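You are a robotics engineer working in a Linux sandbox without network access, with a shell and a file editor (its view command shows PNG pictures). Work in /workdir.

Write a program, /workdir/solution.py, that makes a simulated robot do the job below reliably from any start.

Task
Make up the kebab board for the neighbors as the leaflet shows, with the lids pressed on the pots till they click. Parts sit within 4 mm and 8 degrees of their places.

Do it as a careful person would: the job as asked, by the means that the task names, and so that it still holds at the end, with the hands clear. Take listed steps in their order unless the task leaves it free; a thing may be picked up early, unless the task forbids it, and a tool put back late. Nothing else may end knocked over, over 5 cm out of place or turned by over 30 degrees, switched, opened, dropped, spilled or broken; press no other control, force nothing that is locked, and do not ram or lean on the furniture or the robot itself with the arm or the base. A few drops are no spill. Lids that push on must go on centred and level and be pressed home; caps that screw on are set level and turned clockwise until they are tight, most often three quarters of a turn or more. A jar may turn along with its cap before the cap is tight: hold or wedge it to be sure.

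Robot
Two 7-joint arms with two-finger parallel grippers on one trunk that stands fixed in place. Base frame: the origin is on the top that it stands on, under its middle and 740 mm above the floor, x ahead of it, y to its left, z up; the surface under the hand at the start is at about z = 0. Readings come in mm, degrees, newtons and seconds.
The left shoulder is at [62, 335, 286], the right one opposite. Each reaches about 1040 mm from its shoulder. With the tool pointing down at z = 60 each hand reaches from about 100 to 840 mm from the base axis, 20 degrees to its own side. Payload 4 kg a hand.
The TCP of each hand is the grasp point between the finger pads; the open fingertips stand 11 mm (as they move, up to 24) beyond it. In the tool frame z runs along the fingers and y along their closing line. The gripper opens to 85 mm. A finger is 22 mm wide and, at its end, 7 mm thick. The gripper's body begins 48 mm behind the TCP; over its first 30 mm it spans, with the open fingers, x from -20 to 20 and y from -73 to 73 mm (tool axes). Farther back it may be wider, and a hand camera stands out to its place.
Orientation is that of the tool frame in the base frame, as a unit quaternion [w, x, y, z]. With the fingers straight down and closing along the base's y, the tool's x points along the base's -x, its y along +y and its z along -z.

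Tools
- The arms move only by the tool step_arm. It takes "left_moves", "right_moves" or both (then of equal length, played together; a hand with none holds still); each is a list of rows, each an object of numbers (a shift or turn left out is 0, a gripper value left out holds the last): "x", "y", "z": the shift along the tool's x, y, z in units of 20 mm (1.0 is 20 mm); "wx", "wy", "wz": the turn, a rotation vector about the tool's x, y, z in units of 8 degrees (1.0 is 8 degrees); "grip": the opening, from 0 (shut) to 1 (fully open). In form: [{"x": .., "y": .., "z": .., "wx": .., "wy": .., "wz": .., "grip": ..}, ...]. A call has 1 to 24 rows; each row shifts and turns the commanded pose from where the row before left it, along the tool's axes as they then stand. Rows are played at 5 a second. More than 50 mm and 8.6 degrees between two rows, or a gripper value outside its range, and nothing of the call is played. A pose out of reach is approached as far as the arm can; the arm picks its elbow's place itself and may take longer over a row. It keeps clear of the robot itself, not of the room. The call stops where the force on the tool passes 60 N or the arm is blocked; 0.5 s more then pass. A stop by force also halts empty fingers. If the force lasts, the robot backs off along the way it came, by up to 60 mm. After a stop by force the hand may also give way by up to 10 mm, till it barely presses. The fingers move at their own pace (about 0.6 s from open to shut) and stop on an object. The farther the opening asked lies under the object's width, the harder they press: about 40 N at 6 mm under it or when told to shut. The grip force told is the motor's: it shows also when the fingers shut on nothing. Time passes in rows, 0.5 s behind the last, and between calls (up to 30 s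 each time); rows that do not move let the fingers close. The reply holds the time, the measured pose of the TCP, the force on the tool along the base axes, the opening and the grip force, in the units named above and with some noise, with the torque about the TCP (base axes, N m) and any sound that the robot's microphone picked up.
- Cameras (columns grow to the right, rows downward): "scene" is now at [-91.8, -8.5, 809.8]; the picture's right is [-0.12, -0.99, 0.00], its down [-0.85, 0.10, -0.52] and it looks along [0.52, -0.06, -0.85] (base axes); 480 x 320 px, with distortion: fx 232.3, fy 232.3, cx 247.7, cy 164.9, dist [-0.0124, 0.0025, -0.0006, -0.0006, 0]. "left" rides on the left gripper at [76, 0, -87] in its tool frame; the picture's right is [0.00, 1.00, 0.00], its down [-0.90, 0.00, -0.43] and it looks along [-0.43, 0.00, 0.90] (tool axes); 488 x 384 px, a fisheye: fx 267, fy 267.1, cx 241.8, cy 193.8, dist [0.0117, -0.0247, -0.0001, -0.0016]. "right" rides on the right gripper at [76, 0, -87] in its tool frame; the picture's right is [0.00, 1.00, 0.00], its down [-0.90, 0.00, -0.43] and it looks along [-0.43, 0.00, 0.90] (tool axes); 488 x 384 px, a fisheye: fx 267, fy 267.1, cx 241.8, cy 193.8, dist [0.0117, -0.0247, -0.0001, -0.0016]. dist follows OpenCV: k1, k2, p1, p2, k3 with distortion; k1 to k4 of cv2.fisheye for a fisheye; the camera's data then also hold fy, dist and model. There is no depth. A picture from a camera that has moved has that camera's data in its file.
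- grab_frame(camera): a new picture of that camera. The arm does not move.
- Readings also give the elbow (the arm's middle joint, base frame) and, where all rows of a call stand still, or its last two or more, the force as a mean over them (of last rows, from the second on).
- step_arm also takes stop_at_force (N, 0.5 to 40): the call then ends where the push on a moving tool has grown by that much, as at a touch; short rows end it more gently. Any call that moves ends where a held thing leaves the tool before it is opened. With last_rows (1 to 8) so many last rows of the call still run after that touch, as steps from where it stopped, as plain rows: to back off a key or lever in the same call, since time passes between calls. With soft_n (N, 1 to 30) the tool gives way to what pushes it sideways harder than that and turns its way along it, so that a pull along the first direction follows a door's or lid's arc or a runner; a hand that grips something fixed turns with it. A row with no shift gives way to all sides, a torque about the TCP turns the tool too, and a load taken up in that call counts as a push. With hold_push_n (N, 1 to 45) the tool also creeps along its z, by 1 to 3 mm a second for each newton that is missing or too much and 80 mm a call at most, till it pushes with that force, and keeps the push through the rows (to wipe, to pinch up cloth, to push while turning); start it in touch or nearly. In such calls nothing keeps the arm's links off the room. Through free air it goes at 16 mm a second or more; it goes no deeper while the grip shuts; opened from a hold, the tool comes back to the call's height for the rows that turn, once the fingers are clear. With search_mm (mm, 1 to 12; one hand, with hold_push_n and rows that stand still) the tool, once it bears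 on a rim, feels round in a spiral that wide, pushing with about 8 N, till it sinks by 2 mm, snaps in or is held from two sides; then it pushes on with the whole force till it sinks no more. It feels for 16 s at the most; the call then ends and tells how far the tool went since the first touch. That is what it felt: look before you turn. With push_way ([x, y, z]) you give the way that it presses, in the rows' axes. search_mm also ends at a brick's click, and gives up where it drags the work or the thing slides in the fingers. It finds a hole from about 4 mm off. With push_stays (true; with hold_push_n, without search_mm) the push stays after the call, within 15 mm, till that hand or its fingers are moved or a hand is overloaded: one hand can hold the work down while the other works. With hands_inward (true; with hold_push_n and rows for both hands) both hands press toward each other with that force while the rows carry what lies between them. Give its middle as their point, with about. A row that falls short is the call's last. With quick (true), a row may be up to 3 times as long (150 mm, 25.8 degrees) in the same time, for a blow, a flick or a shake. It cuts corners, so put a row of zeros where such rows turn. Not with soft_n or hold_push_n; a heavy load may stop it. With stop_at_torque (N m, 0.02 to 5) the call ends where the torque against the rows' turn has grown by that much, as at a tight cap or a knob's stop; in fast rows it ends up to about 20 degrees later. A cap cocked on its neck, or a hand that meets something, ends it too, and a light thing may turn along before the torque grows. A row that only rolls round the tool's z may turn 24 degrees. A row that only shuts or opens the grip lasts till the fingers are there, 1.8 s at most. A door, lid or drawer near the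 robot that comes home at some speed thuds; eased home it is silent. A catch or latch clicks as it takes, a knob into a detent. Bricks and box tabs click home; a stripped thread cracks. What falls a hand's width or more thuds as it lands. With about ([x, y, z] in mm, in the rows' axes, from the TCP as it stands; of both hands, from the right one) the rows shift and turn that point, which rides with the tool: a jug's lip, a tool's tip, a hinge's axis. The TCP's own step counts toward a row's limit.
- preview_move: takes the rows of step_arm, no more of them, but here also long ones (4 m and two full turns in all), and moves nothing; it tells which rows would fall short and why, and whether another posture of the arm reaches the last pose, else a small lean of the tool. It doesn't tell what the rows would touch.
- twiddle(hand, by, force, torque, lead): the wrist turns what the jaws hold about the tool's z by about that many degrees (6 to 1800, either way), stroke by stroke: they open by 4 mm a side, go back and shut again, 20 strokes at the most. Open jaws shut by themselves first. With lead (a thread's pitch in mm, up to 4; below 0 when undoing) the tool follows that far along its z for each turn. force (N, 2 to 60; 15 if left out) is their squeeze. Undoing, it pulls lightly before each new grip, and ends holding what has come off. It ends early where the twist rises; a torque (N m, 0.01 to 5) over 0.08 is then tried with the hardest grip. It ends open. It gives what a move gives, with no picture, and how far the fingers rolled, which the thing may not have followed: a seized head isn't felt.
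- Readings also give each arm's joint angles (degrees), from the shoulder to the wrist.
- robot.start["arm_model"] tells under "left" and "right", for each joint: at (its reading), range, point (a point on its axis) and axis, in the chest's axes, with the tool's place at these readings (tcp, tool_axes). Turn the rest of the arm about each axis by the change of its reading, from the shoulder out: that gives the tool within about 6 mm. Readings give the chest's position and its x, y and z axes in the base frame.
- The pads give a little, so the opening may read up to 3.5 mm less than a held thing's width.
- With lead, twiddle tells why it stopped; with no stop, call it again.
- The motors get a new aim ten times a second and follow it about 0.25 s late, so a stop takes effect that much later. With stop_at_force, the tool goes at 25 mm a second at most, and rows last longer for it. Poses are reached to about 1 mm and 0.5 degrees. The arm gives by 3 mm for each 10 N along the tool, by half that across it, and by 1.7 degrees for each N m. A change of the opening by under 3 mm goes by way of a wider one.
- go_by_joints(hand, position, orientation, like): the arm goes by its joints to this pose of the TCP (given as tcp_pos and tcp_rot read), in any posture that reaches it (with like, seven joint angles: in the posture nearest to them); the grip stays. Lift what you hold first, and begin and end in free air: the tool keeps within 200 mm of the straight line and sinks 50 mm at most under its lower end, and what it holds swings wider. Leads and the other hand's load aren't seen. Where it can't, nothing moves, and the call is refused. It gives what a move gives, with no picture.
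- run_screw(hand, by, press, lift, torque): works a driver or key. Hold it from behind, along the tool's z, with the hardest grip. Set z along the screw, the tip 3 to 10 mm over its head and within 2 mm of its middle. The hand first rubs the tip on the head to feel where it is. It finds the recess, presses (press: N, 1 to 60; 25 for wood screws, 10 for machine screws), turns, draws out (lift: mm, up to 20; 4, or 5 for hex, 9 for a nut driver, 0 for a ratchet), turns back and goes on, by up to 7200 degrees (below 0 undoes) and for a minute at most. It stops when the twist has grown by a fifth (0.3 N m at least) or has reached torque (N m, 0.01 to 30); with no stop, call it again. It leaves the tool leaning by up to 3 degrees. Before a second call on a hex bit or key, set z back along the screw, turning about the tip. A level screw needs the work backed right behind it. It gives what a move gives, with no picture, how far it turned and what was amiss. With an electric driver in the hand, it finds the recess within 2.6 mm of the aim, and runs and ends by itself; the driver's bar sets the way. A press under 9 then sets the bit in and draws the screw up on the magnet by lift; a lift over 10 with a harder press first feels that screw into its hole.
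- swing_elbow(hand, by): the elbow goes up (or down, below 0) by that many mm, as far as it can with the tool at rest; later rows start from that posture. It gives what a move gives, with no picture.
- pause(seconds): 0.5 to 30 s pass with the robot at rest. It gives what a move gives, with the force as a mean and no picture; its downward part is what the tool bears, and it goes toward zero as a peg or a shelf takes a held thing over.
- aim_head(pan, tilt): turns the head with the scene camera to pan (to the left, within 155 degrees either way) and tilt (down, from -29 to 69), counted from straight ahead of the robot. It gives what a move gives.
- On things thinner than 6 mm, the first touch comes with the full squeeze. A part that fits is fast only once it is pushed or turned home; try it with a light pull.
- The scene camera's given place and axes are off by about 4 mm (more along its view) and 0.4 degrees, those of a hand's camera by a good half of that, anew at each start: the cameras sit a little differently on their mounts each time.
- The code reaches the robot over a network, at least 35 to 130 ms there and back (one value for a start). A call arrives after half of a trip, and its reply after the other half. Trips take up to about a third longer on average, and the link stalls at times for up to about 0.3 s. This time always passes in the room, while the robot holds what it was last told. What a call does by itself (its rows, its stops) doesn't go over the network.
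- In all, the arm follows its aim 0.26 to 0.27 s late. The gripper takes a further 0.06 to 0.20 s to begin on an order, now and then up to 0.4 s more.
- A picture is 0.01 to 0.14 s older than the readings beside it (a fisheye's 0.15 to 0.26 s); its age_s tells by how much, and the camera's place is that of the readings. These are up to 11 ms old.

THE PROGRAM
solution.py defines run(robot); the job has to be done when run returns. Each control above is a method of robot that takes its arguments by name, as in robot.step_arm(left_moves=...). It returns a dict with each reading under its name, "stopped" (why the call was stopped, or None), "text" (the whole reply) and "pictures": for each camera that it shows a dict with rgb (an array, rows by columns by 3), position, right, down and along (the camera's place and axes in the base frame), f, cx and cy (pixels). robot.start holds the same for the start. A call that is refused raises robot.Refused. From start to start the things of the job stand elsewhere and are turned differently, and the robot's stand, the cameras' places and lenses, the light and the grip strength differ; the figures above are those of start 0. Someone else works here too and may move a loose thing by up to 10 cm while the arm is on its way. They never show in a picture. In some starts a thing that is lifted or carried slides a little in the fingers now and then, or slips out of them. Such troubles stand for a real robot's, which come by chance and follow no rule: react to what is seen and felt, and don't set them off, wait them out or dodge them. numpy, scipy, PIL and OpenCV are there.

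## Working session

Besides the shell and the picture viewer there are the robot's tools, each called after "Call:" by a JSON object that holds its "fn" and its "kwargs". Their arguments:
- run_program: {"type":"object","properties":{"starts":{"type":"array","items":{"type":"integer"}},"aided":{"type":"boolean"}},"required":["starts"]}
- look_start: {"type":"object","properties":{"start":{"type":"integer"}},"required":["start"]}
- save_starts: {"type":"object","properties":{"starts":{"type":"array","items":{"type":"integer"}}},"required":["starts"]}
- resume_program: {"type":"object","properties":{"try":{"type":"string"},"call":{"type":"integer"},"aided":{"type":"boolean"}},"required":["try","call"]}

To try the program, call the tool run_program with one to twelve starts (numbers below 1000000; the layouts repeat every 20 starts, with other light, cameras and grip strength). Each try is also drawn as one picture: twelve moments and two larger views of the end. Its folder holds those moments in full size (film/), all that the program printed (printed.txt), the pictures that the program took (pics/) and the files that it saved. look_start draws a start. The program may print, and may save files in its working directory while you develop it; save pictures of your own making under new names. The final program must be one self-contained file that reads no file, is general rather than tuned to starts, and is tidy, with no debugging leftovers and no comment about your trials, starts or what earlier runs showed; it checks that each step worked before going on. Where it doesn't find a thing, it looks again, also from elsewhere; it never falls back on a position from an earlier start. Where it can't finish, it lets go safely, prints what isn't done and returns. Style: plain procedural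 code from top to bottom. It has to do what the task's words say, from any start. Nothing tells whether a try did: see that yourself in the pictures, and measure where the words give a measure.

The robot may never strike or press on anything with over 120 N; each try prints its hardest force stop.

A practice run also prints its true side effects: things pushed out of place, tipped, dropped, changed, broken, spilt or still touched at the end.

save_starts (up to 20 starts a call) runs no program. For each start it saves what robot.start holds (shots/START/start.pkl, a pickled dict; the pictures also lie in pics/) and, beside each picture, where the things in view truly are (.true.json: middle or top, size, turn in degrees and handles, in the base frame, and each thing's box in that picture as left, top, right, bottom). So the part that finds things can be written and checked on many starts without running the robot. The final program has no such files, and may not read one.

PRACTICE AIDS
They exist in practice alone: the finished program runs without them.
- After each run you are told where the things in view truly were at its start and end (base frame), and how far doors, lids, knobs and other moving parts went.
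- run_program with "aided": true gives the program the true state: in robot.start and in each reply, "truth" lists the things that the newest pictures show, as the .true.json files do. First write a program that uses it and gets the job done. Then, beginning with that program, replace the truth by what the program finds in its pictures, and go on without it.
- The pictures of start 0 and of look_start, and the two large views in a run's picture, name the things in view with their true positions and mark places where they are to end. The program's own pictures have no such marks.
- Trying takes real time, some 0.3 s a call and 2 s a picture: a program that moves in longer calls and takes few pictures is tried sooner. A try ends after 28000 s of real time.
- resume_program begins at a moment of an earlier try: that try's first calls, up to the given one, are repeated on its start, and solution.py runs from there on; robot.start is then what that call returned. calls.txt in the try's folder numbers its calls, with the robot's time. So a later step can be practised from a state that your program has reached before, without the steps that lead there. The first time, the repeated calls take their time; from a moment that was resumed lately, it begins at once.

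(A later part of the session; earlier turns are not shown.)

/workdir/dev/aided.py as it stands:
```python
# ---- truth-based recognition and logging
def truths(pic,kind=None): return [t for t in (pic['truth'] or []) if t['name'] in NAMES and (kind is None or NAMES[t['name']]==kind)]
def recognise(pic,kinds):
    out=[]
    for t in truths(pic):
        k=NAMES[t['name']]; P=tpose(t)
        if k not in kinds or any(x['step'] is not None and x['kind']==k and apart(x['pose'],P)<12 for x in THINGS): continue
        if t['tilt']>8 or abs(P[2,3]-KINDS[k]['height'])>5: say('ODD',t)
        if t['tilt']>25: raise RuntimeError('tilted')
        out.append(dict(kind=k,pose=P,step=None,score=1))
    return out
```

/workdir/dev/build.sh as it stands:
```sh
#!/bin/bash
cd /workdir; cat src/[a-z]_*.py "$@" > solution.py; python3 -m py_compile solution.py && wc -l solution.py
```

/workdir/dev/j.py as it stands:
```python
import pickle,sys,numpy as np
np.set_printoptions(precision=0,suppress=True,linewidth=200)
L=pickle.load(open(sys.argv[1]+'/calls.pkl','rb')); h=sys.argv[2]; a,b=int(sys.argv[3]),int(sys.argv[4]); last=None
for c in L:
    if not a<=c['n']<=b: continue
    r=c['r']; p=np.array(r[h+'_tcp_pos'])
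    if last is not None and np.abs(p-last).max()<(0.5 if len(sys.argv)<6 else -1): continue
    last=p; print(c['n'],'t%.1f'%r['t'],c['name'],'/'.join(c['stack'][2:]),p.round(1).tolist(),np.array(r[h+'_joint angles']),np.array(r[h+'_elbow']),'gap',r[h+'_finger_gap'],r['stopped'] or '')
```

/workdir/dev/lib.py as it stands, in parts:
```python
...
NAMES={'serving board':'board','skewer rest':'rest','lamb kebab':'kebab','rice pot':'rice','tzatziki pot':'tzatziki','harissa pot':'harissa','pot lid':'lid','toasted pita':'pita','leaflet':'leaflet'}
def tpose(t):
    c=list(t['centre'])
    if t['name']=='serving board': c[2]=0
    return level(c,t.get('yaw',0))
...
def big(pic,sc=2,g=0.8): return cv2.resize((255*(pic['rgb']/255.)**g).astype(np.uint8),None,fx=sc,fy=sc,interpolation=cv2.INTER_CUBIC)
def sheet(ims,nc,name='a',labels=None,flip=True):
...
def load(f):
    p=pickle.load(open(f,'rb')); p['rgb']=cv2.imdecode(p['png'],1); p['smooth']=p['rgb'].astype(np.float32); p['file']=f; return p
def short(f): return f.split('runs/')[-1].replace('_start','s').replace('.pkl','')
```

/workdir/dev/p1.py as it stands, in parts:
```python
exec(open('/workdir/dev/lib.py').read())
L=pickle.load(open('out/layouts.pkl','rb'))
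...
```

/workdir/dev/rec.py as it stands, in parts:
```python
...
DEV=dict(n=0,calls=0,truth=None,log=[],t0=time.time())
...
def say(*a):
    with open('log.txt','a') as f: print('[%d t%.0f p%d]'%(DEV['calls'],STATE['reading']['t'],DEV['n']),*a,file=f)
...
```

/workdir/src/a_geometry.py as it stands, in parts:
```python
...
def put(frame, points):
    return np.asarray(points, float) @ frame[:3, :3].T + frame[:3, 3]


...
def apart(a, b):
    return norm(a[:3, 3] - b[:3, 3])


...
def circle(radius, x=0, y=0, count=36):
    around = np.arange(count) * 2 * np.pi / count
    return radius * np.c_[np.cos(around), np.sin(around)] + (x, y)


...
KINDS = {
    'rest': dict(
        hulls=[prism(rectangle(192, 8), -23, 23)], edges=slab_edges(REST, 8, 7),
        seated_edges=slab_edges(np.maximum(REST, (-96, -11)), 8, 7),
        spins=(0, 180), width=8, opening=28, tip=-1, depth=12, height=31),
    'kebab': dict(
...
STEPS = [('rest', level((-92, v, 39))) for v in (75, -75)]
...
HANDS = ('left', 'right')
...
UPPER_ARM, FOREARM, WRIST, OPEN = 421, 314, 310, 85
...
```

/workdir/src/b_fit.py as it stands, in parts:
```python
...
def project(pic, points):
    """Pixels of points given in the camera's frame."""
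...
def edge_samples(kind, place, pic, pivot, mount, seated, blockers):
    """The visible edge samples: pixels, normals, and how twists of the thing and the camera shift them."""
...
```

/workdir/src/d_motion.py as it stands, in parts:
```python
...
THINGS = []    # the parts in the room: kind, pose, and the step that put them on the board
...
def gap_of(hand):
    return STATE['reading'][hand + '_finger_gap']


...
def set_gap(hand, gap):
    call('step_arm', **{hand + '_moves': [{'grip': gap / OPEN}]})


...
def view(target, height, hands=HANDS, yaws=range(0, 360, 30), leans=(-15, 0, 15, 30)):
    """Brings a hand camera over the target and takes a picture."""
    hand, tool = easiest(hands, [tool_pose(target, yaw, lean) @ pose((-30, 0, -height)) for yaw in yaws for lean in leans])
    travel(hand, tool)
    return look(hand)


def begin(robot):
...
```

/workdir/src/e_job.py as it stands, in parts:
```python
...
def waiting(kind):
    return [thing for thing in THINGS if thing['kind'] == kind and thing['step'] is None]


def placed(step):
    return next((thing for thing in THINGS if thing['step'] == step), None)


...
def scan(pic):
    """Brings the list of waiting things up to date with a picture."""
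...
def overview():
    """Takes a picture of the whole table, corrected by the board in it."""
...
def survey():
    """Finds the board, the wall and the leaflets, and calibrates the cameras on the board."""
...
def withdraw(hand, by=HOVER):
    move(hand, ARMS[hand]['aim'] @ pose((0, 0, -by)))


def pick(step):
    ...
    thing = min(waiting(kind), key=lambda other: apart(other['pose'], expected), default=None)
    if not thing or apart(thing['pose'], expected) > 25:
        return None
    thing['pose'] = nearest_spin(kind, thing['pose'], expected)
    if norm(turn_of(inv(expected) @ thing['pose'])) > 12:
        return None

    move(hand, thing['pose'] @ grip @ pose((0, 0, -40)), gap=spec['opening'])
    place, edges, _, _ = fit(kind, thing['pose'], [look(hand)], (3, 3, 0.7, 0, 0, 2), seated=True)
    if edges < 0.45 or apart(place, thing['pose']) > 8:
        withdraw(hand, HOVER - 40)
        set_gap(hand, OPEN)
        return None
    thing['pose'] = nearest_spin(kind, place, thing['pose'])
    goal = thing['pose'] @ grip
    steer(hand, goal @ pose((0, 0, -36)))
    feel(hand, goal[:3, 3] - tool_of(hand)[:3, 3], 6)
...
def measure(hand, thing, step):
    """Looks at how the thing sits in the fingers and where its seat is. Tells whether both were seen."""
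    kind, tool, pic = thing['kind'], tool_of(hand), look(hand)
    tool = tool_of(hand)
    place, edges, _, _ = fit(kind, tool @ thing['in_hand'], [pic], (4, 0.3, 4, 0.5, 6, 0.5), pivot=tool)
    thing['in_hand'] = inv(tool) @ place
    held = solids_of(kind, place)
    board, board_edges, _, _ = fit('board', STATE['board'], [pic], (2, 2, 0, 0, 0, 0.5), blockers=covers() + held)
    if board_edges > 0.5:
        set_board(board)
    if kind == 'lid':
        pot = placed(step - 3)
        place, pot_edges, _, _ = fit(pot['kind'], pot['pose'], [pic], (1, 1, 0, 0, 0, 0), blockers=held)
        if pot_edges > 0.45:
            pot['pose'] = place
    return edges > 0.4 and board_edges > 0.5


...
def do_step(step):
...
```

```bash
cd /workdir && for s in 1 2; do echo == $s; grep -v '^  File\|^    [^ ]' runs/012_start$s/log.txt | cut -c1-200 | tail -22; done; python3 dev/j.py runs/012_start1 left 60 80; python3 dev/j.py runs/012_start2 left 36 80
```

```text
== 1
[54 t111 p14]     steer off [ 0.4 -0.   0.9 -0.   0.3 -0.1]
[55 t112 p14]     steer off [-0.8  0.   0.2  0.  -0.3 -0.2]
[56 t113 p14]     steer off [ 0.9 -0.3  0.4  0.1  0.3  0.4]
[57 t115 p14]   feel touch [  0.    0.  -18.7] at [ 370.2 -139.4   61.9] F [-0.3, -0.6, 0.2]
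[59 t118 p14]  deliver -> True gap 27.8 [ 369.9 -135.9  171.7   88.4    1.1] [ 36  45 -39  73  28  69  15]
[62 t120 p15]   fit verify rest q 0.67 v 1.00 moved [ 0.8  0.3  0.2 -0.5 -0.2 -0.1] err [ 0.4 -0.   0.2] yaw 1.0 tilt 1/0
[62 t120 p15] STEP 1 rest
[62 t120 p15]   plan rest [532. 185.  31.] cost 3 left lean 0
[68 t127 p17]   fit pick rest q 0.69 v 1.00 moved [-0.3  0.1  0.4  0.   0.   0.5] err [0.1 0.3 0.4] yaw 0.5 tilt 0/0
[70 t130 p17]   feel free [ -0.7  -0.2 -35.9] at [531.1 185.3  54.1] F [-0.6, -0.2, 0.4]
[73 t134 p17]  pick -> ('left', 'gap', 7.8, (array([531.2, 185.2, 154.7,  98.8,   0.3]), array([  1,  36, -24,  89,  16,  58,  50])))
[73 t134 p17]   route left seed 0 stops 2 cpu 0.1 [ 220.3 -136.5  141.9]
[74 t134 p17] deliver/travel/fly !! stopped (left hand): the held thing left the tool; the commanded pose is now the measured one
[74 t135 p17]  deliver -> False gap 0.1 [527.3 169.8 154.1  98.    0.5] [  3  36 -25  89  16  58  49]
[75 t136 p17]   search rest [527.3 169.8 154.1]
[78 t139 p18] ODD {'name': 'skewer rest', 'centre': [604.0, 194.0, 4.0], 'size': [192.0, 8.0, 46.0], 'yaw': -102.0, 'tilt': 90, 'foot_top_z': [0.0, 8.0]}
[78 t139 p18] Traceback (most recent call last):
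         ~~~^^^^^^^^^^^^^^
                     ^^^^^^^^^^^^^^^^^^^^^^^^^^^^
RuntimeError: tilted

[78 t139 p18] end; cpu 6 wall 193
== 2
[0 t0 p0]   route left seed 0 stops 2 cpu 0.0 [280. 660. 336.]
[2 t10 p0]   route right seed 0 stops 2 cpu 0.0 [ 280. -660.  336.]
[19 t47 p5]   fit calibrate board q 0.68 v 0.88 moved [11.8 -7.5  0.   0.   0.   0.2] err [-3.1 -2.7  0. ] yaw -0.1 tilt 0/0
[19 t47 p5]   fit calibrate board q 0.88 v 0.85 moved [-2.7  2.9  0.   0.   0.  -0.3] err [-0.1  0.   0. ] yaw -0.4 tilt 0/0
[20 t53 p5]   route right seed 0 stops 2 cpu 0.1 [336.8 182.2 158. ]
[33 t80 p9]   fit calibrate board q 0.83 v 0.93 moved [-2.4  0.   0.   0.   0.   0.1] err [-0.1  2.4  0. ] yaw -0.3 tilt 0/0
[33 t80 p9]   fit calibrate board q 0.89 v 0.86 moved [ 2.4  0.1  0.   0.   0.  -0. ] err [-0.1 -0.   0. ] yaw -0.3 tilt 0/0
[33 t80 p9]   route right seed 0 stops 2 cpu 0.1 [ 280. -660.  336.]
[37 t90 p10] STEP 0 rest
[37 t90 p10]   plan rest [441. 550.  31.] cost 31 left lean 0
[37 t90 p10]   plan rest [480. 544.  31.] cost 32 left lean 0
[43 t97 p12]   fit pick rest q 0.75 v 1.00 moved [-0.   0.1  0.2  0.   0.  -0.5] err [ 0.1 -0.   0.2] yaw -0.5 tilt 0/0
[45 t100 p12]   feel free [ -0.1  -0.5 -35.7] at [441.9 549.6  53.2] F [0.7, -0.7, -0.2]
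[48 t104 p12]  pick -> ('left', 'gap', 0.0, (array([442.3, 548.8, 154.7, -98.4,   0.1]), array([-60,  36, -48,  99,  31,  58, -80])))
[49 t106 p12]   plan rest [480. 544.  31.] cost 4 left lean 0
[52 t108 p13] ODD {'name': 'skewer rest', 'centre': [408.0, 551.0, 14.0], 'size': [192.0, 8.0, 46.0], 'yaw': -98.0, 'tilt': 116, 'foot_top_z': [0.0, 27.0]}
[52 t108 p13] Traceback (most recent call last):
         ~~~^^^^^^^^^^^^^^
                     ^^^^^^^^^^^^^^^^^^^^^^^^^^^^
RuntimeError: tilted

[52 t108 p13] end; cpu 5 wall 141
60 t118.7 step_arm do_step/verify/set_gap [369.9, -136.0, 171.3] [ 36.  46. -39.  74.  28.  69.  16.] [304. 159. 581.] gap 85.5 
63 t122.6 go_by_joints do_step/pick/travel/fly [532.5, 185.4, 163.6] [  1.  35. -25.  89.  16.  59.  51.] [299. 333. 628.] gap 85.5 
64 t123.6 pause do_step/pick [532.5, 184.9, 163.4] [  1.  35. -25.  89.  17.  59.  51.] [300. 332. 632.] gap 85.5 
66 t125.5 step_arm do_step/pick/move/play [531.7, 185.1, 94.1] [  3.  41. -23.  94.  20.  49.  49.] [327. 323. 607.] gap 27.6 
69 t127.5 step_arm do_step/pick/steer/move/play [532.8, 185.5, 90.2] [  3.  42. -23.  93.  19.  50.  48.] [336. 324. 604.] gap 27.6 
70 t129.7 step_arm do_step/pick/feel/shift/move/play [531.1, 185.3, 54.1] [  4.  45. -21.  95.  21.  45.  47.] [355. 316. 585.] gap 27.6 
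72 t132.3 step_arm do_step/pick/shift/move/play [531.7, 185.2, 83.6] [  3.  42. -22.  94.  20.  49.  48.] [340. 320. 600.] gap 7.8 
73 t133.5 step_arm do_step/pick/withdraw/move/play [531.2, 185.2, 154.7] [  2.  36. -25.  89.  17.  59.  50.] [307. 330. 628.] gap 7.8 
74 t134.6 go_by_joints do_step/deliver/travel/fly [527.3, 169.8, 154.1] [  3.  36. -25.  89.  17.  59.  50.] [307. 320. 626.] gap 0.1 stopped (left hand): the held thing left the tool; the commanded pose is now the measured one
75 t136.0 step_arm do_step/set_gap [528.0, 172.8, 154.1] [  3.  36. -25.  89.  17.  59.  49.] [307. 320. 626.] gap 84.8 
76 t137.5 go_by_joints do_step/pick/search/view/travel/fly [526.9, 200.4, 240.8] [ -3.  30. -29.  83.  15.  71.  62.] [268. 346. 651.] gap 84.8 
77 t138.6 pause do_step/pick/search/view [527.1, 200.1, 240.2] [ -2.  30. -29.  83.  15.  71.  62.] [266. 341. 654.] gap 84.8 
36 t90.5 pause survey/overview [280.3, 660.1, 336.0] [-101.   23.  -65.   86.   21.   84.  -54.] [ 22. 483. 676.] gap 85.1 
38 t93.2 go_by_joints do_step/pick/travel/fly [440.9, 549.7, 163.6] [-62.  36. -50.  99.  32.  60. -81.] [170. 550. 625.] gap 85.1 
41 t95.8 step_arm do_step/pick/move/play [440.0, 548.7, 94.4] [-58.  41. -43. 104.  37.  50. -85.] [200. 567. 607.] gap 27.5 
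44 t97.7 step_arm do_step/pick/steer/move/play [441.2, 550.5, 89.7] [-58.  42. -43. 104.  37.  49. -85.] [202. 568. 603.] gap 27.5 
45 t99.9 step_arm do_step/pick/feel/shift/move/play [441.9, 549.6, 53.2] [-56.  46. -40. 106.  41.  45. -88.] [220. 577. 584.] gap 27.5 
47 t102.8 step_arm do_step/pick/shift/move/play [442.1, 550.7, 83.2] [-58.  43. -42. 104.  38.  48. -85.] [206. 570. 600.] gap 8.0 
48 t104.0 step_arm do_step/pick/withdraw/move/play [442.3, 548.8, 154.7] [-61.  36. -48. 100.  31.  58. -80.] [176. 548. 626.] gap 0.0 
50 t106.7 go_by_joints do_step/pick/travel/fly [479.9, 543.7, 163.2] [-54.  38. -44.  93.  30.  62. -80.] [201. 543. 623.] gap 85.0 
```

```bash
cd /workdir && grep -v '^  File\|^    [^ ]\|plan \|steer\|measure board\|route' runs/012_start0/log.txt | cut -c1-150 | sed -n '5,400p' | awk '{$1="";$2=""; print}' | grep -v 'feel free\|pick ->' | head -150
```

```text
  p10] STEP 0 rest
  p12] fit pick rest q 0.73 v 1.00 moved [ 0.3 -1.1 0.5 0. 0. -0.4] err [-1.1 -0.3 0.5] yaw -0.4 tilt 0/0
  p13] fit measure rest q 0.73 v 0.73 moved [-0.3 -0.5 -0.2 -0. 0.2 -0.1] err [-0.6 -0. -0.1] yaw 0.2 tilt 0/0
  p14] fit measure rest q 0.71 v 0.72 moved [ 0. -0.1 0. -0. -0. 0.1] err [-0.3 -0.2 0.2] yaw -0.1 tilt 0/0
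  p14] feel touch [ 0. 0. -18.3] at [408.2 75.7 62.7] F [-0.2, -0.5, 0.7]
  p14] deliver -> True gap 28.0 [407.6 76. 173. 90.4 0.5] [ 2 34 -50 100 30 59 25]
  p15] fit verify rest q 0.72 v 1.00 moved [ 0.3 0.7 0.2 -0.6 -0.5 -0. ] err [ 0.3 -0.1 0.2] yaw 0.6 tilt 1/0
  p15] STEP 1 rest
  p17] fit pick rest q 0.72 v 1.00 moved [-0. -1.3 0.2 0. 0. -0.4] err [-1.3 -0. 0.2] yaw -0.4 tilt 0/0
  p18] fit measure rest q 0.72 v 0.70 moved [-0.1 -0.5 0.3 -0. 0.2 -0.2] err [-0.8 -0.2 0.4] yaw 0.3 tilt 0/0
  p19] fit measure rest q 0.69 v 0.72 moved [ 0.1 -0.3 0.1 -0. -0.1 0.2] err [-0.5 -0. 0.4] yaw -0.0 tilt 0/1
  p19] feel touch [ 0. 0. -18.8] at [258. 74. 62.5] F [-0.5, 0.7, 0.5]
  p19] deliver -> True gap 28.1 [257.7 73.4 173.1 90.4 0.6] [ 18 17 -42 119 16 48 19]
  p20] fit verify rest q 0.73 v 1.00 moved [ 0.2 1. 0.1 -0.5 -0.4 0. ] err [-0.6 -0.5 0.1] yaw -0.3 tilt 1/0
  p20] STEP 2 kebab
  p22] fit pick kebab q 0.68 v 1.00 moved [-0.8 -0.1 0.4 0. 0. 0.1] err [-0.7 0.2 0.4] yaw 0.1 tilt 0/0
  p23] fit measure kebab q 0.71 v 0.79 moved [ 0.9 -0.3 0.7 -0.2 1.3 0.4] err [ 0.7 -0.3 0.6] yaw -0.0 tilt 1/1
  p24] fit measure kebab q 0.70 v 0.79 moved [ 0.1 -0.1 -0.2 -0.1 0. 0.1] err [ 0.9 -0.9 0.3] yaw 0.0 tilt 0/1
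  p24] feel touch [ 0. 0. -16.4] at [331.9 0. 69.4] F [-0.7, 0.0, -0.4]
  p24] deliver -> True gap 42.1 [ 328.9 -0.8 180.3 -179.4 1.4] [ 18 32 -49 101 29 59 -79]
  p25] fit verify kebab q 0.69 v 0.85 moved [-0.6 -0.3 0.4 0. 1.3 -0. ] err [-0.1 -0.9 0.4] yaw -0.3 tilt 1/2
  p25] STEP 3 kebab
  p27] fit pick kebab q 0.68 v 1.00 moved [ 0.1 -0.8 0.3 0. 0. 0.5] err [-0.1 -0.8 0.3] yaw 0.5 tilt 0/0
  p28] fit measure kebab q 0.68 v 0.86 moved [ 0.3 -0.3 -0.7 -0.2 2.4 -0. ] err [ 0.3 0.3 -1.2] yaw -0.2 tilt 3/1
  p29] fit measure kebab q 0.67 v 0.89 moved [-0.3 -0.1 -0.7 -0. 0.8 0. ] err [ 0.1 -0.3 -1.1] yaw 0.5 tilt 1/2
  p29] feel touch [ 0. 0. -16.1] at [333.6 49.8 75.1] F [-0.5, -0.5, -0.1]
  p29] deliver -> True gap 42.0 [ 347.5 50. 185.4 -179.5 7.1] [ 8 32 -48 99 20 63 -63]
  p30] fit verify kebab q 0.71 v 0.83 moved [-0.2 -0.2 0.3 -0. 1.3 -0.2] err [ 0. -0.7 0.3] yaw 0.6 tilt 1/3
  p30] STEP 4 kebab
  p32] fit pick kebab q 0.68 v 1.00 moved [ 0.3 -0.7 0.3 0. 0. -0.1] err [ 0.1 -0.8 0.3] yaw -0.1 tilt 0/0
  p33] fit measure kebab q 0.68 v 0.83 moved [ 1.1 -0.5 0.5 -0.3 1.4 0. ] err [ 1.2 -0.6 0.5] yaw -0.3 tilt 1/0
  p34] fit measure kebab q 0.71 v 0.85 moved [-0.7 -0. -1.3 -0. 1. 0. ] err [ 0.7 -0.3 -1.3] yaw -0.2 tilt 1/1
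  p34] feel touch [ 0. 0. -16.] at [333.1 100.1 73.5] F [-0.6, -0.1, -0.9]
  p34] deliver -> True gap 41.9 [ 347.6 99.1 183. -178.9 7.6] [ 0 30 -52 104 21 63 -60]
  p35] fit verify kebab q 0.72 v 0.83 moved [ 0.5 -0.1 -0. 0.1 1. -0.2] err [ 0.1 -0.5 -0. ] yaw 0.6 tilt 1/3
  p35] STEP 5 kebab
  p37] fit pick kebab q 0.68 v 1.00 moved [-0.5 -0.8 0.5 0. 0. 0.2] err [-0.7 -0.6 0.5] yaw 0.2 tilt 0/0
  p38] fit measure kebab q 0.66 v 0.85 moved [ 0.6 -0.4 -0.5 -0.3 1.9 -0.2] err [ 1.1 -0.5 -0.9] yaw -0.3 tilt 2/1
  p39] fit measure kebab q 0.71 v 0.85 moved [ 0. -0.1 -0.1 -0.1 0.3 0. ] err [ 0.5 -0.3 -1. ] yaw -0.2 tilt 0/2
  p39] feel touch [ 0. 0. -16.] at [332.3 149.7 73.5] F [-0.6, -0.2, -1.3]
  p39] deliver -> True gap 42.0 [ 346.7 150.5 183.3 -179.2 7.5] [-13 29 -58 109 22 61 -56]
  p40] fit verify kebab q 0.70 v 0.83 moved [-0.7 0.1 0. 0.1 1.1 -0.2] err [ 0.6 -0.3 0. ] yaw -0.4 tilt 1/5
  p40] STEP 6 rice
  p42] fit pick rice q 0.81 v 1.00 moved [ 0.5 -0.2 -0.4 0. 0. 0. ] err [ 0.1 -0.5 -0.4] yaw 0.0 tilt 0/0
  p43] fit measure rice q 0.80 v 0.85 moved [-1. -0.3 -0.7 0.9 3.8 -0. ] err [ 0.1 0.3 -1.6] yaw 0.0 tilt 4/0
  p44] fit measure rice q 0.76 v 0.85 moved [ 0.9 -0.4 1. -1.1 -4. -0. ] err [-0.4 0.1 -0.6] yaw 0.0 tilt 4/4
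  p44] feel touch [ 0. 0. -15.9] at [263. -78.2 63.1] F [-0.5, 0.3, -0.9]
  p44] deliver -> True gap 70.4 [277.9 -67.9 172.3 30.8 9.6] [ 23 37 -50 96 21 57 71]
  p45] fit verify rice q 0.90 v 1.00 moved [ 0.2 0.5 -0.8 -0.4 -0.9 0. ] err [-0.7 0. -0.8] yaw 0.0 tilt 1/0
  p45] STEP 7 tzatziki
  p47] fit pick tzatziki q 0.63 v 1.00 moved [ 0.2 0.6 -0.2 0. 0. 0. ] err [-0.6 0.3 -0.2] yaw 0.0 tilt 0/0
  p48] fit measure tzatziki q 0.67 v 0.89 moved [ 0.4 0.2 0.6 -2.3 -0.1 -0. ] err [-0.9 -0.1 0.8] yaw 0.0 tilt 2/0
  p49] fit measure tzatziki q 0.71 v 0.89 moved [0.1 0. 0.2 2.7 0.1 0. ] err [-1.6 0.2 1.1] yaw 0.0 tilt 2/2
  p49] feel touch [ 0. 0. -16.3] at [334.8 -77.8 61.2] F [-0.1, -0.3, -0.8]
  p49] deliver -> True gap 70.1 [333.5 -77.6 172.1 16.2 0.8] [ 29 39 -44 88 30 64 82]
  p50] fit verify tzatziki q 0.73 v 1.00 moved [-1.3 0.2 -0.5 0.3 -0. 0. ] err [-1.5 0.1 -0.5] yaw 0.0 tilt 0/0
  p50] STEP 8 harissa
  p52] fit pick harissa q 0.16 v 1.00 moved [ 2.4 -1. -0. 0. 0. -0. ] err [-29.4 -88.7 -0. ] yaw 0.0 tilt 0/0
  p55] fit pick harissa q 0.78 v 1.00 moved [ 0.2 -0.2 -0.2 0. 0. 0. ] err [ 0.3 -0. -0.2] yaw 0.0 tilt 0/0
  p56] fit measure harissa q 0.78 v 0.89 moved [-0.3 -0.2 0. 0.3 0.2 0. ] err [ 0.1 -1.2 0.4] yaw 0.0 tilt 0/0
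  p57] fit measure harissa q 0.77 v 0.89 moved [-0. -0.1 0.1 -0. -0.1 0. ] err [-0. -0.8 0.1] yaw 0.0 tilt 0/0
  p57] feel touch [ 0. 0. -16.3] at [407.1 -78.3 62.3] F [0.1, -0.3, -0.2]
  p57] deliver -> True gap 70.5 [420.3 -90.3 171.7 135.4 9.9] [ -3 35 -46 97 17 58 -91]
  p58] fit verify harissa q 0.83 v 1.00 moved [ 0.4 -0.4 -0.5 -0.3 0.1 0. ] err [ 0.5 -0.3 -0.5] yaw 0.0 tilt 0/0
  p58] STEP 9 lid
  p60] fit pick lid q 0.87 v 1.00 moved [ 0.1 0.3 0.8 0. 0. -0. ] err [-0.3 -0.2 0.8] yaw 0.0 tilt 0/0
  p61] fit measure lid q 0.81 v 0.91 moved [ 0.4 0.5 0.7 0.3 -0. -0. ] err [1.1 0.1 1.6] yaw 0.0 tilt 0/0
  p61] fit measure rice q 0.83 v 0.61 moved [-0.6 0. 0. 0. 0. 0. ] err [ 0.4 -0.1 0. ] yaw 0.0 tilt 0/0
  p62] fit measure lid q 0.84 v 0.91 moved [ 0. 0. 0. 0. 0.1 -0. ] err [ 0.6 -0.3 1.8] yaw 0.0 tilt 0/0
  p62] fit measure rice q 0.00 v 0.00 moved [-0. 0. 0. 0. 0. -0.] err [-0. -0.3 0. ] yaw 0.0 tilt 0/0
  p62] deliver/feel/shift !! heard: snap
  p62] feel touch [ 0. 0. -14.4] at [262.2 -77.8 76.7] F [-1.8, 0.0, 1.5]
  p62] deliver -> True gap 74.8 [ 262.2 -77.2 186.7 -164.1 0.2] [ 0 24 -66 117 27 55 -65]
  p63] fit verify lid q 0.85 v 0.99 moved [-1.1 -1. 0.6 -0.6 0.3 -0. ] err [-0.5 0.1 0.6] yaw 0.0 tilt 1/0
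  p63] STEP 10 lid
  p65] fit pick lid q 0.88 v 1.00 moved [-0. -0.5 0.8 0. 0. -0. ] err [-0.5 0.2 0.8] yaw 0.0 tilt 0/0
  p66] fit measure lid q 0.80 v 0.91 moved [ 0.4 -0.7 0.9 0.2 -0.1 0. ] err [ 0.3 -0.6 1. ] yaw 0.0 tilt 0/1
  p66] fit measure tzatziki q 0.73 v 0.79 moved [-0.9 -1.3 0. 0. 0. 0. ] err [-0. -1.3 0. ] yaw 0.0 tilt 0/0
  p67] fit measure lid q 0.83 v 0.91 moved [ 0.1 -0.1 0.1 0.2 -0.2 0. ] err [ 0.1 -1. 1.2] yaw 0.0 tilt 0/1
  p67] fit measure tzatziki q 0.00 v 0.00 moved [0. 0. 0. 0. 0. 0.] err [-0.4 -1.2 0. ] yaw 0.0 tilt 0/0
  p67] deliver/feel/shift !! heard: snap
  p67] feel touch [ 0. 0. -14.9] at [336.1 -78.6 78.1] F [-1.1, -0.3, 0.2]
  p67] deliver -> True gap 75.0 [346.2 -96. 185.7 120.7 10.1] [ 2 21 -36 111 2 50 -98]
  p68] fit verify lid q 0.86 v 1.00 moved [-0.6 1.1 0.8 0.5 0.5 -0. ] err [-0.3 0. 0.8] yaw 0.0 tilt 1/0
  p68] STEP 11 lid
  p70] fit pick lid q 0.87 v 1.00 moved [-0. -0.7 0.8 0. 0. -0. ] err [ 0.6 -0.3 0.8] yaw 0.0 tilt 0/0
  p71] fit measure lid q 0.75 v 0.92 moved [ 0.1 -0.6 0.3 -0.3 -0. -0. ] err [-0. 0. 1.1] yaw 0.0 tilt 0/0
  p71] fit measure harissa q 0.79 v 0.72 moved [ 0.2 -0.3 0. 0. 0. -0. ] err [0.9 0.3 0. ] yaw 0.0 tilt 0/0
  p72] fit measure lid q 0.76 v 0.92 moved [-0.1 0. -0.1 -0. -0. -0. ] err [ 0.5 -0.3 1.6] yaw 0.0 tilt 0/0
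  p72] fit measure harissa q 0.00 v 0.00 moved [ 0. 0. 0. 0. 0. -0.] err [ 0.7 -0.6 0. ] yaw 0.0 tilt 0/0
  p72] deliver/feel/shift !! heard: snap
  p72] feel touch [ 0. 0. -13.9] at [406.5 -77.3 80. ] F [0.0, -0.4, -0.3]
  p72] deliver -> True gap 75.6 [ 424.5 -72.3 190.2 -164.3 10.2] [ 33 42 -18 68 3 75 -64]
  p73] fit verify lid q 0.86 v 1.00 moved [ 0.2 0.8 0.6 0.6 0.2 -0. ] err [ 0.1 -0. 0.6] yaw 0.0 tilt 1/0
  p73] STEP 12 pita
  p75] fit pick pita q 0.71 v 1.00 moved [ 3.4 -0.5 -0.3 0. 0. -0. ] err [-0.8 -3.4 -0.3] yaw -0.0 tilt 0/0
  p76] fit measure pita q 0.71 v 0.53 moved [-5.5 -0.1 -0.4 -0. 7.6 -0. ] err [ 0.1 1.7 -1.4] yaw -0.1 tilt 8/1
  p77] fit measure pita q 0.70 v 0.56 moved [-1.6 -0.1 -2. -0. 1.5 -0. ] err [ 0.3 3.2 -3.9] yaw -0.6 tilt 2/7
  p77] feel touch [ 0. 0. -24.9] at [ 406.9 -168.5 88.1] F [0.0, 1.3, 0.5]
  p77] deliver -> False gap 9.5 [ 406.2 -170.4 118.3 90.4 9.5] [ 13 30 -25 110 26 50 -144]
  p78] fit measure pita q 0.75 v 0.56 moved [-0.8 0. -0.7 -0. 1.3 0. ] err [ 0.3 3.6 -4. ] yaw -0.4 tilt 1/9
  p79] fit measure pita q 0.72 v 0.56 moved [ 1.8 -0. -2.3 -0. -3.7 0.1] err [-0.6 2.2 -6.7] yaw -0.3 tilt 4/10
  p79] feel touch [ 0. 0. -24.9] at [ 407.1 -168.9 85. ] F [-0.2, 1.8, 0.6]
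  p79] deliver -> True gap 30.1 [ 406.1 -157.7 194.6 90.5 6.8] [ 31 19 0 105 6 58 -124]
  p80] fit verify pita q 0.74 v 1.00 moved [-1.4 0.9 0.3 -0.2 0.4 -0.1] err [-0.2 1.9 0.3] yaw -0.4 tilt 0/0
  p80] STEP 13 pita
  p82] fit pick pita q 0.75 v 1.00 moved [-1. -0.5 0.1 0. 0. 0.2] err [-0.4 1.1 0.1] yaw 0.2 tilt 0/0
  p83] fit measure pita q 0.75 v 0.59 moved [-1. -0.1 -1.6 0. 8. -0. ] err [-0. -2.7 -1.8] yaw 0.6 tilt 8/0
  p84] fit measure pita q 0.79 v 0.59 moved [-1.4 -0.1 -1.6 -0. 1.8 -0.1] err [ 0.3 -3. -3.8] yaw -0.4 tilt 2/8
  p84] feel touch [ 0. 0. -24.9] at [ 334.6 -174.6 88.7] F [-0.2, -1.1, -0.2]
  p84] deliver -> False gap 9.2 [ 333.9 -173.3 119. -89.8 9.9] [-26 33 -65 128 37 36 26]
  p85] fit measure pita q 0.78 v 0.59 moved [-0.1 -0. -0.1 -0. 0. 0. ] err [-0.1 -3.8 -4. ] yaw 0.4 tilt 0/10
  p86] fit measure pita q 0.79 v 0.59 moved [ 0. -0.1 0. -0. -0. -0.1] err [ 0.1 -2.9 -3.7] yaw -0.2 tilt 0/10
  p86] feel touch [ 0. 0. -25.2] at [ 334.6 -174.3 89.1] F [0.3, -0.4, 0.7]
  p86] deliver -> False gap 9.2 [ 334.1 -173.1 119.8 -89.3 10.1] [-25 30 -61 128 32 34 32]
  p87] fit measure pita q 0.78 v 0.59 moved [-0.2 0. -0.2 -0. 0.2 0.1] err [ 0.1 -3.6 -4.4] yaw 0.4 tilt 0/10
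  p88] fit measure pita q 0.79 v 0.59 moved [ 0.2 -0.1 0.3 -0.1 -0.2 -0.1] err [-0.1 -3.2 -3.3] yaw -0.2 tilt 0/10
  p88] feel touch [ 0. 0. -25.3] at [ 334.9 -174.2 89.2] F [-0.3, 0.0, 1.1]
  p88] deliver -> False gap 9.2 [ 334.1 -172.7 119.6 -89.4 9.9] [-24 30 -60 128 32 34 32]
  p89] fit measure pita q 0.77 v 0.59 moved [-0.1 0. -0.1 -0. 0. 0. ] err [ 0.1 -2.7 -4. ] yaw -0.3 tilt 0/10
  p90] fit measure pita q 0.80 v 0.59 moved [-0.8 0.1 -1. -0. 1.1 0.1] err [ 0.3 -4.7 -5.2] yaw -0.2 tilt 1/10
  p90] feel touch [ 0. 0. -25.1] at [ 335.3 -174. 92. ] F [0.3, -1.2, 0.4]
  p90] deliver -> False gap 9.2 [ 335.2 -172.3 121.7 -89.4 11.3] [-26 31 -62 128 32 34 33]
  p90] Traceback (most recent call last):
 
  pita would not go in
 
  p90] end; cpu 21 wall 927
```

```bash
cd /workdir && cat > dev/v1.py <<'E'
exec(open('/workdir/dev/lib.py').read())
# usage: v1.py kind size scale files...
kind=sys.argv[1]; size=int(sys.argv[2]); sc=int(sys.argv[3]); ims=[];lab=[]
for f in sys.argv[4:]:
    p=load(f); ts=[t for t in p['truth'] if NAMES.get(t['name'])==kind]; c=put(p['tool'],(0,0,40)) if p['tool'] is not None else np.zeros(3)
    t=min(ts,key=lambda t:norm(t['centre']-c)); T=tpose(t); im=big(p,sc)
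    u,v=(project(p,put(inv(p['eye']),T[:3,3]))+.5)*sc
    ims.append(cv2.getRectSubPix(im,(size,size),(u,v))[::-1,::-1].copy()); lab.append(short(f)+' tilt %d'%t['tilt'])
    px=edge_samples(kind,T,p,T,np.eye(4),False,[])[0]
    for a,b in px: cv2.circle(im,(int((a+.5)*sc),int((b+.5)*sc)),1,(0,255,0),-1)
    ims.append(cv2.getRectSubPix(im,(size,size),(u,v))[::-1,::-1].copy()); lab.append('')
sheet(ims,4,labels=lab)
E
python3 dev/v1.py pita 480 2 runs/012_start0/p0{74,75,76,80,82,83}.pkl
```

```text
(no output)
```

View /workdir/out/a.png

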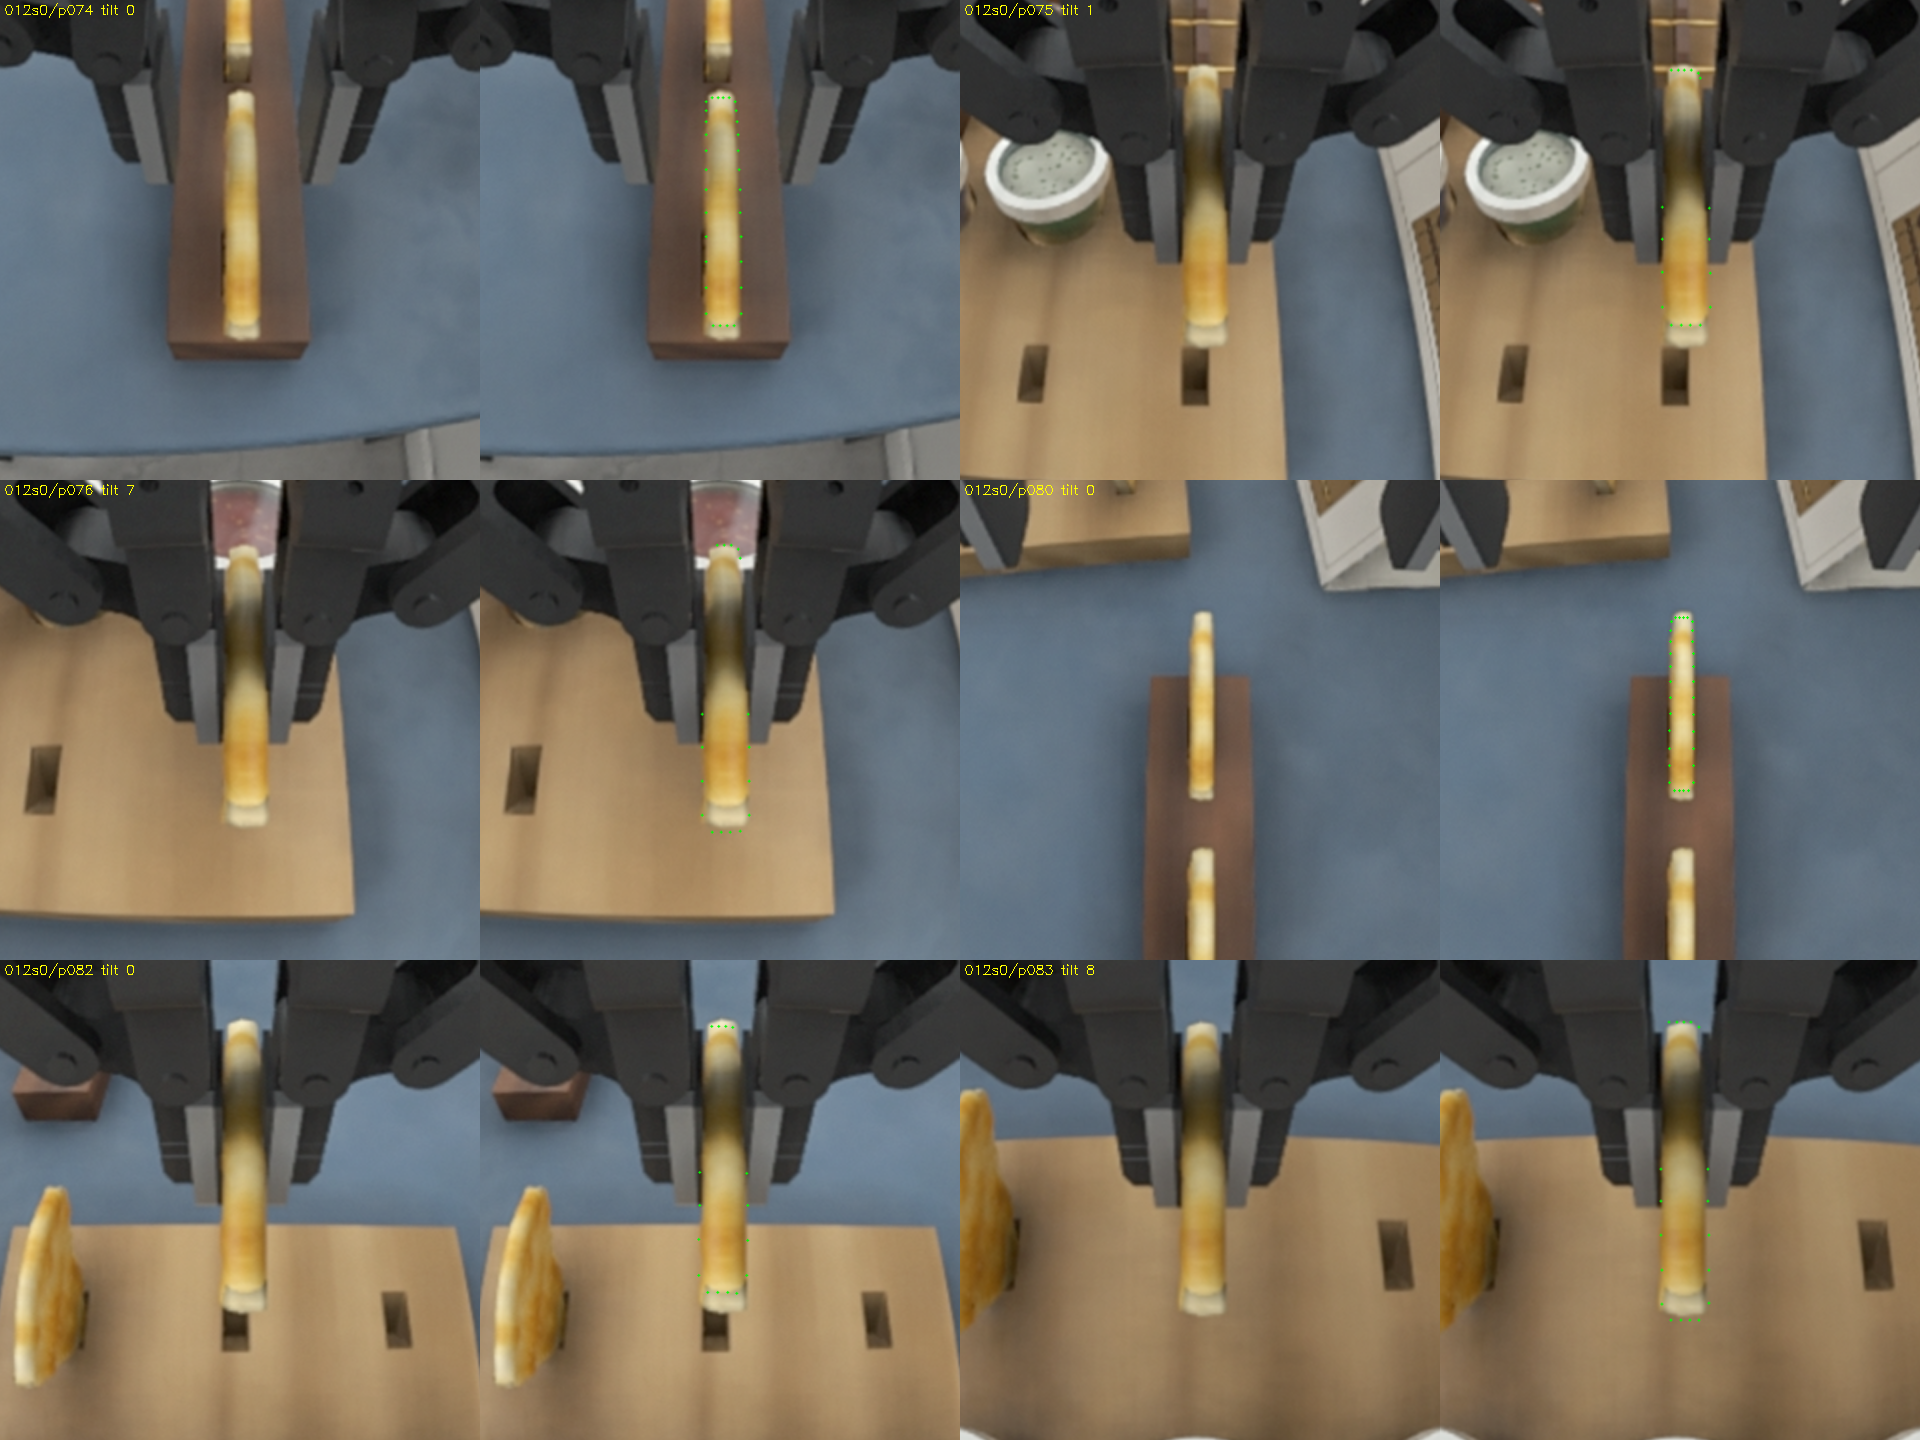

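```bash
cd /workdir && python3 - <<'E'
p='src/e_job.py'; s=open(p).read()
s=s.replace("[pic], (4, 0.3, 4, 0.5, 6, 0.5), pivot=tool)","[pic], (4, 0.3, 4, 0.5, 6, 0.5) if kind != 'pita' else (0.3, 0.3, 1, 0.3, 0.3, 0.3), pivot=tool)")
s=s.replace("(3, 3, 0.7, 0, 0, 2), seated=True)","(3 if kind != 'pita' else 0.3, 3, 0.7, 0, 0, 2), seated=True)")
open(p,'w').write(s)
E
cat > dev/stat.py <<'E'
def recognise(pic,kinds):
    out=[]
    for t in truths(pic):
        k=NAMES[t['name']]; P=tpose(t)
        if k not in kinds or any(x['step'] is not None and x['kind']==k and apart(x['pose'],P)<12 for x in THINGS): continue
        if t['tilt']>8 or abs(P[2,3]-KINDS[k]['height'])>5:
            if t not in DEV.setdefault('odd',[]): DEV['odd'].append(t); say('ODD',t)
            if t['tilt']>15 and k!='kebab' or P[2,3]>70: continue
        out.append(dict(kind=k,pose=P,step=None,score=1))
    return out
_pick=pick
def pick(step):
    r=_pick(step); DEV['hand']=r and r[0]; return r
_search=search
def search(kind,near):
    if DEV.get('hand') and near is not None:
        h=DEV['hand']; say('LOST',kind,near); DEV['hand']=None
        for dx,dy,hh,yaw in ((0,0,220,180),(40,-50,170,110),(-30,50,170,250)):
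            try: scan(view(np.array([min(near[0]+dx,600),near[1]+dy,20]),hh,[h],[yaw-30,yaw,yaw+30]))
            except RuntimeError as e: say(e)
        scan(overview())
    if not waiting(kind) and any(NAMES[t['name']]==kind for t in DEV.get('odd',[])): raise RuntimeError('lost')
    _search(kind,near)
def job(robot):
    begin(robot); survey()
    for step in range(len(STEPS)):
        DEV['hand']=None
        if STEPS[step][0]=='lid' and not placed(step-3): continue
        try: do_step(step)
        except RuntimeError as e:
            say('GAVE UP',e)
            for h in HANDS:
                if gap_of(h)<80: set_gap(h,OPEN); withdraw(h,60)
    overview()
E
dev/build.sh dev/rec.py dev/aided.py dev/log.py dev/stat.py
```

```text
1216 solution.py
```

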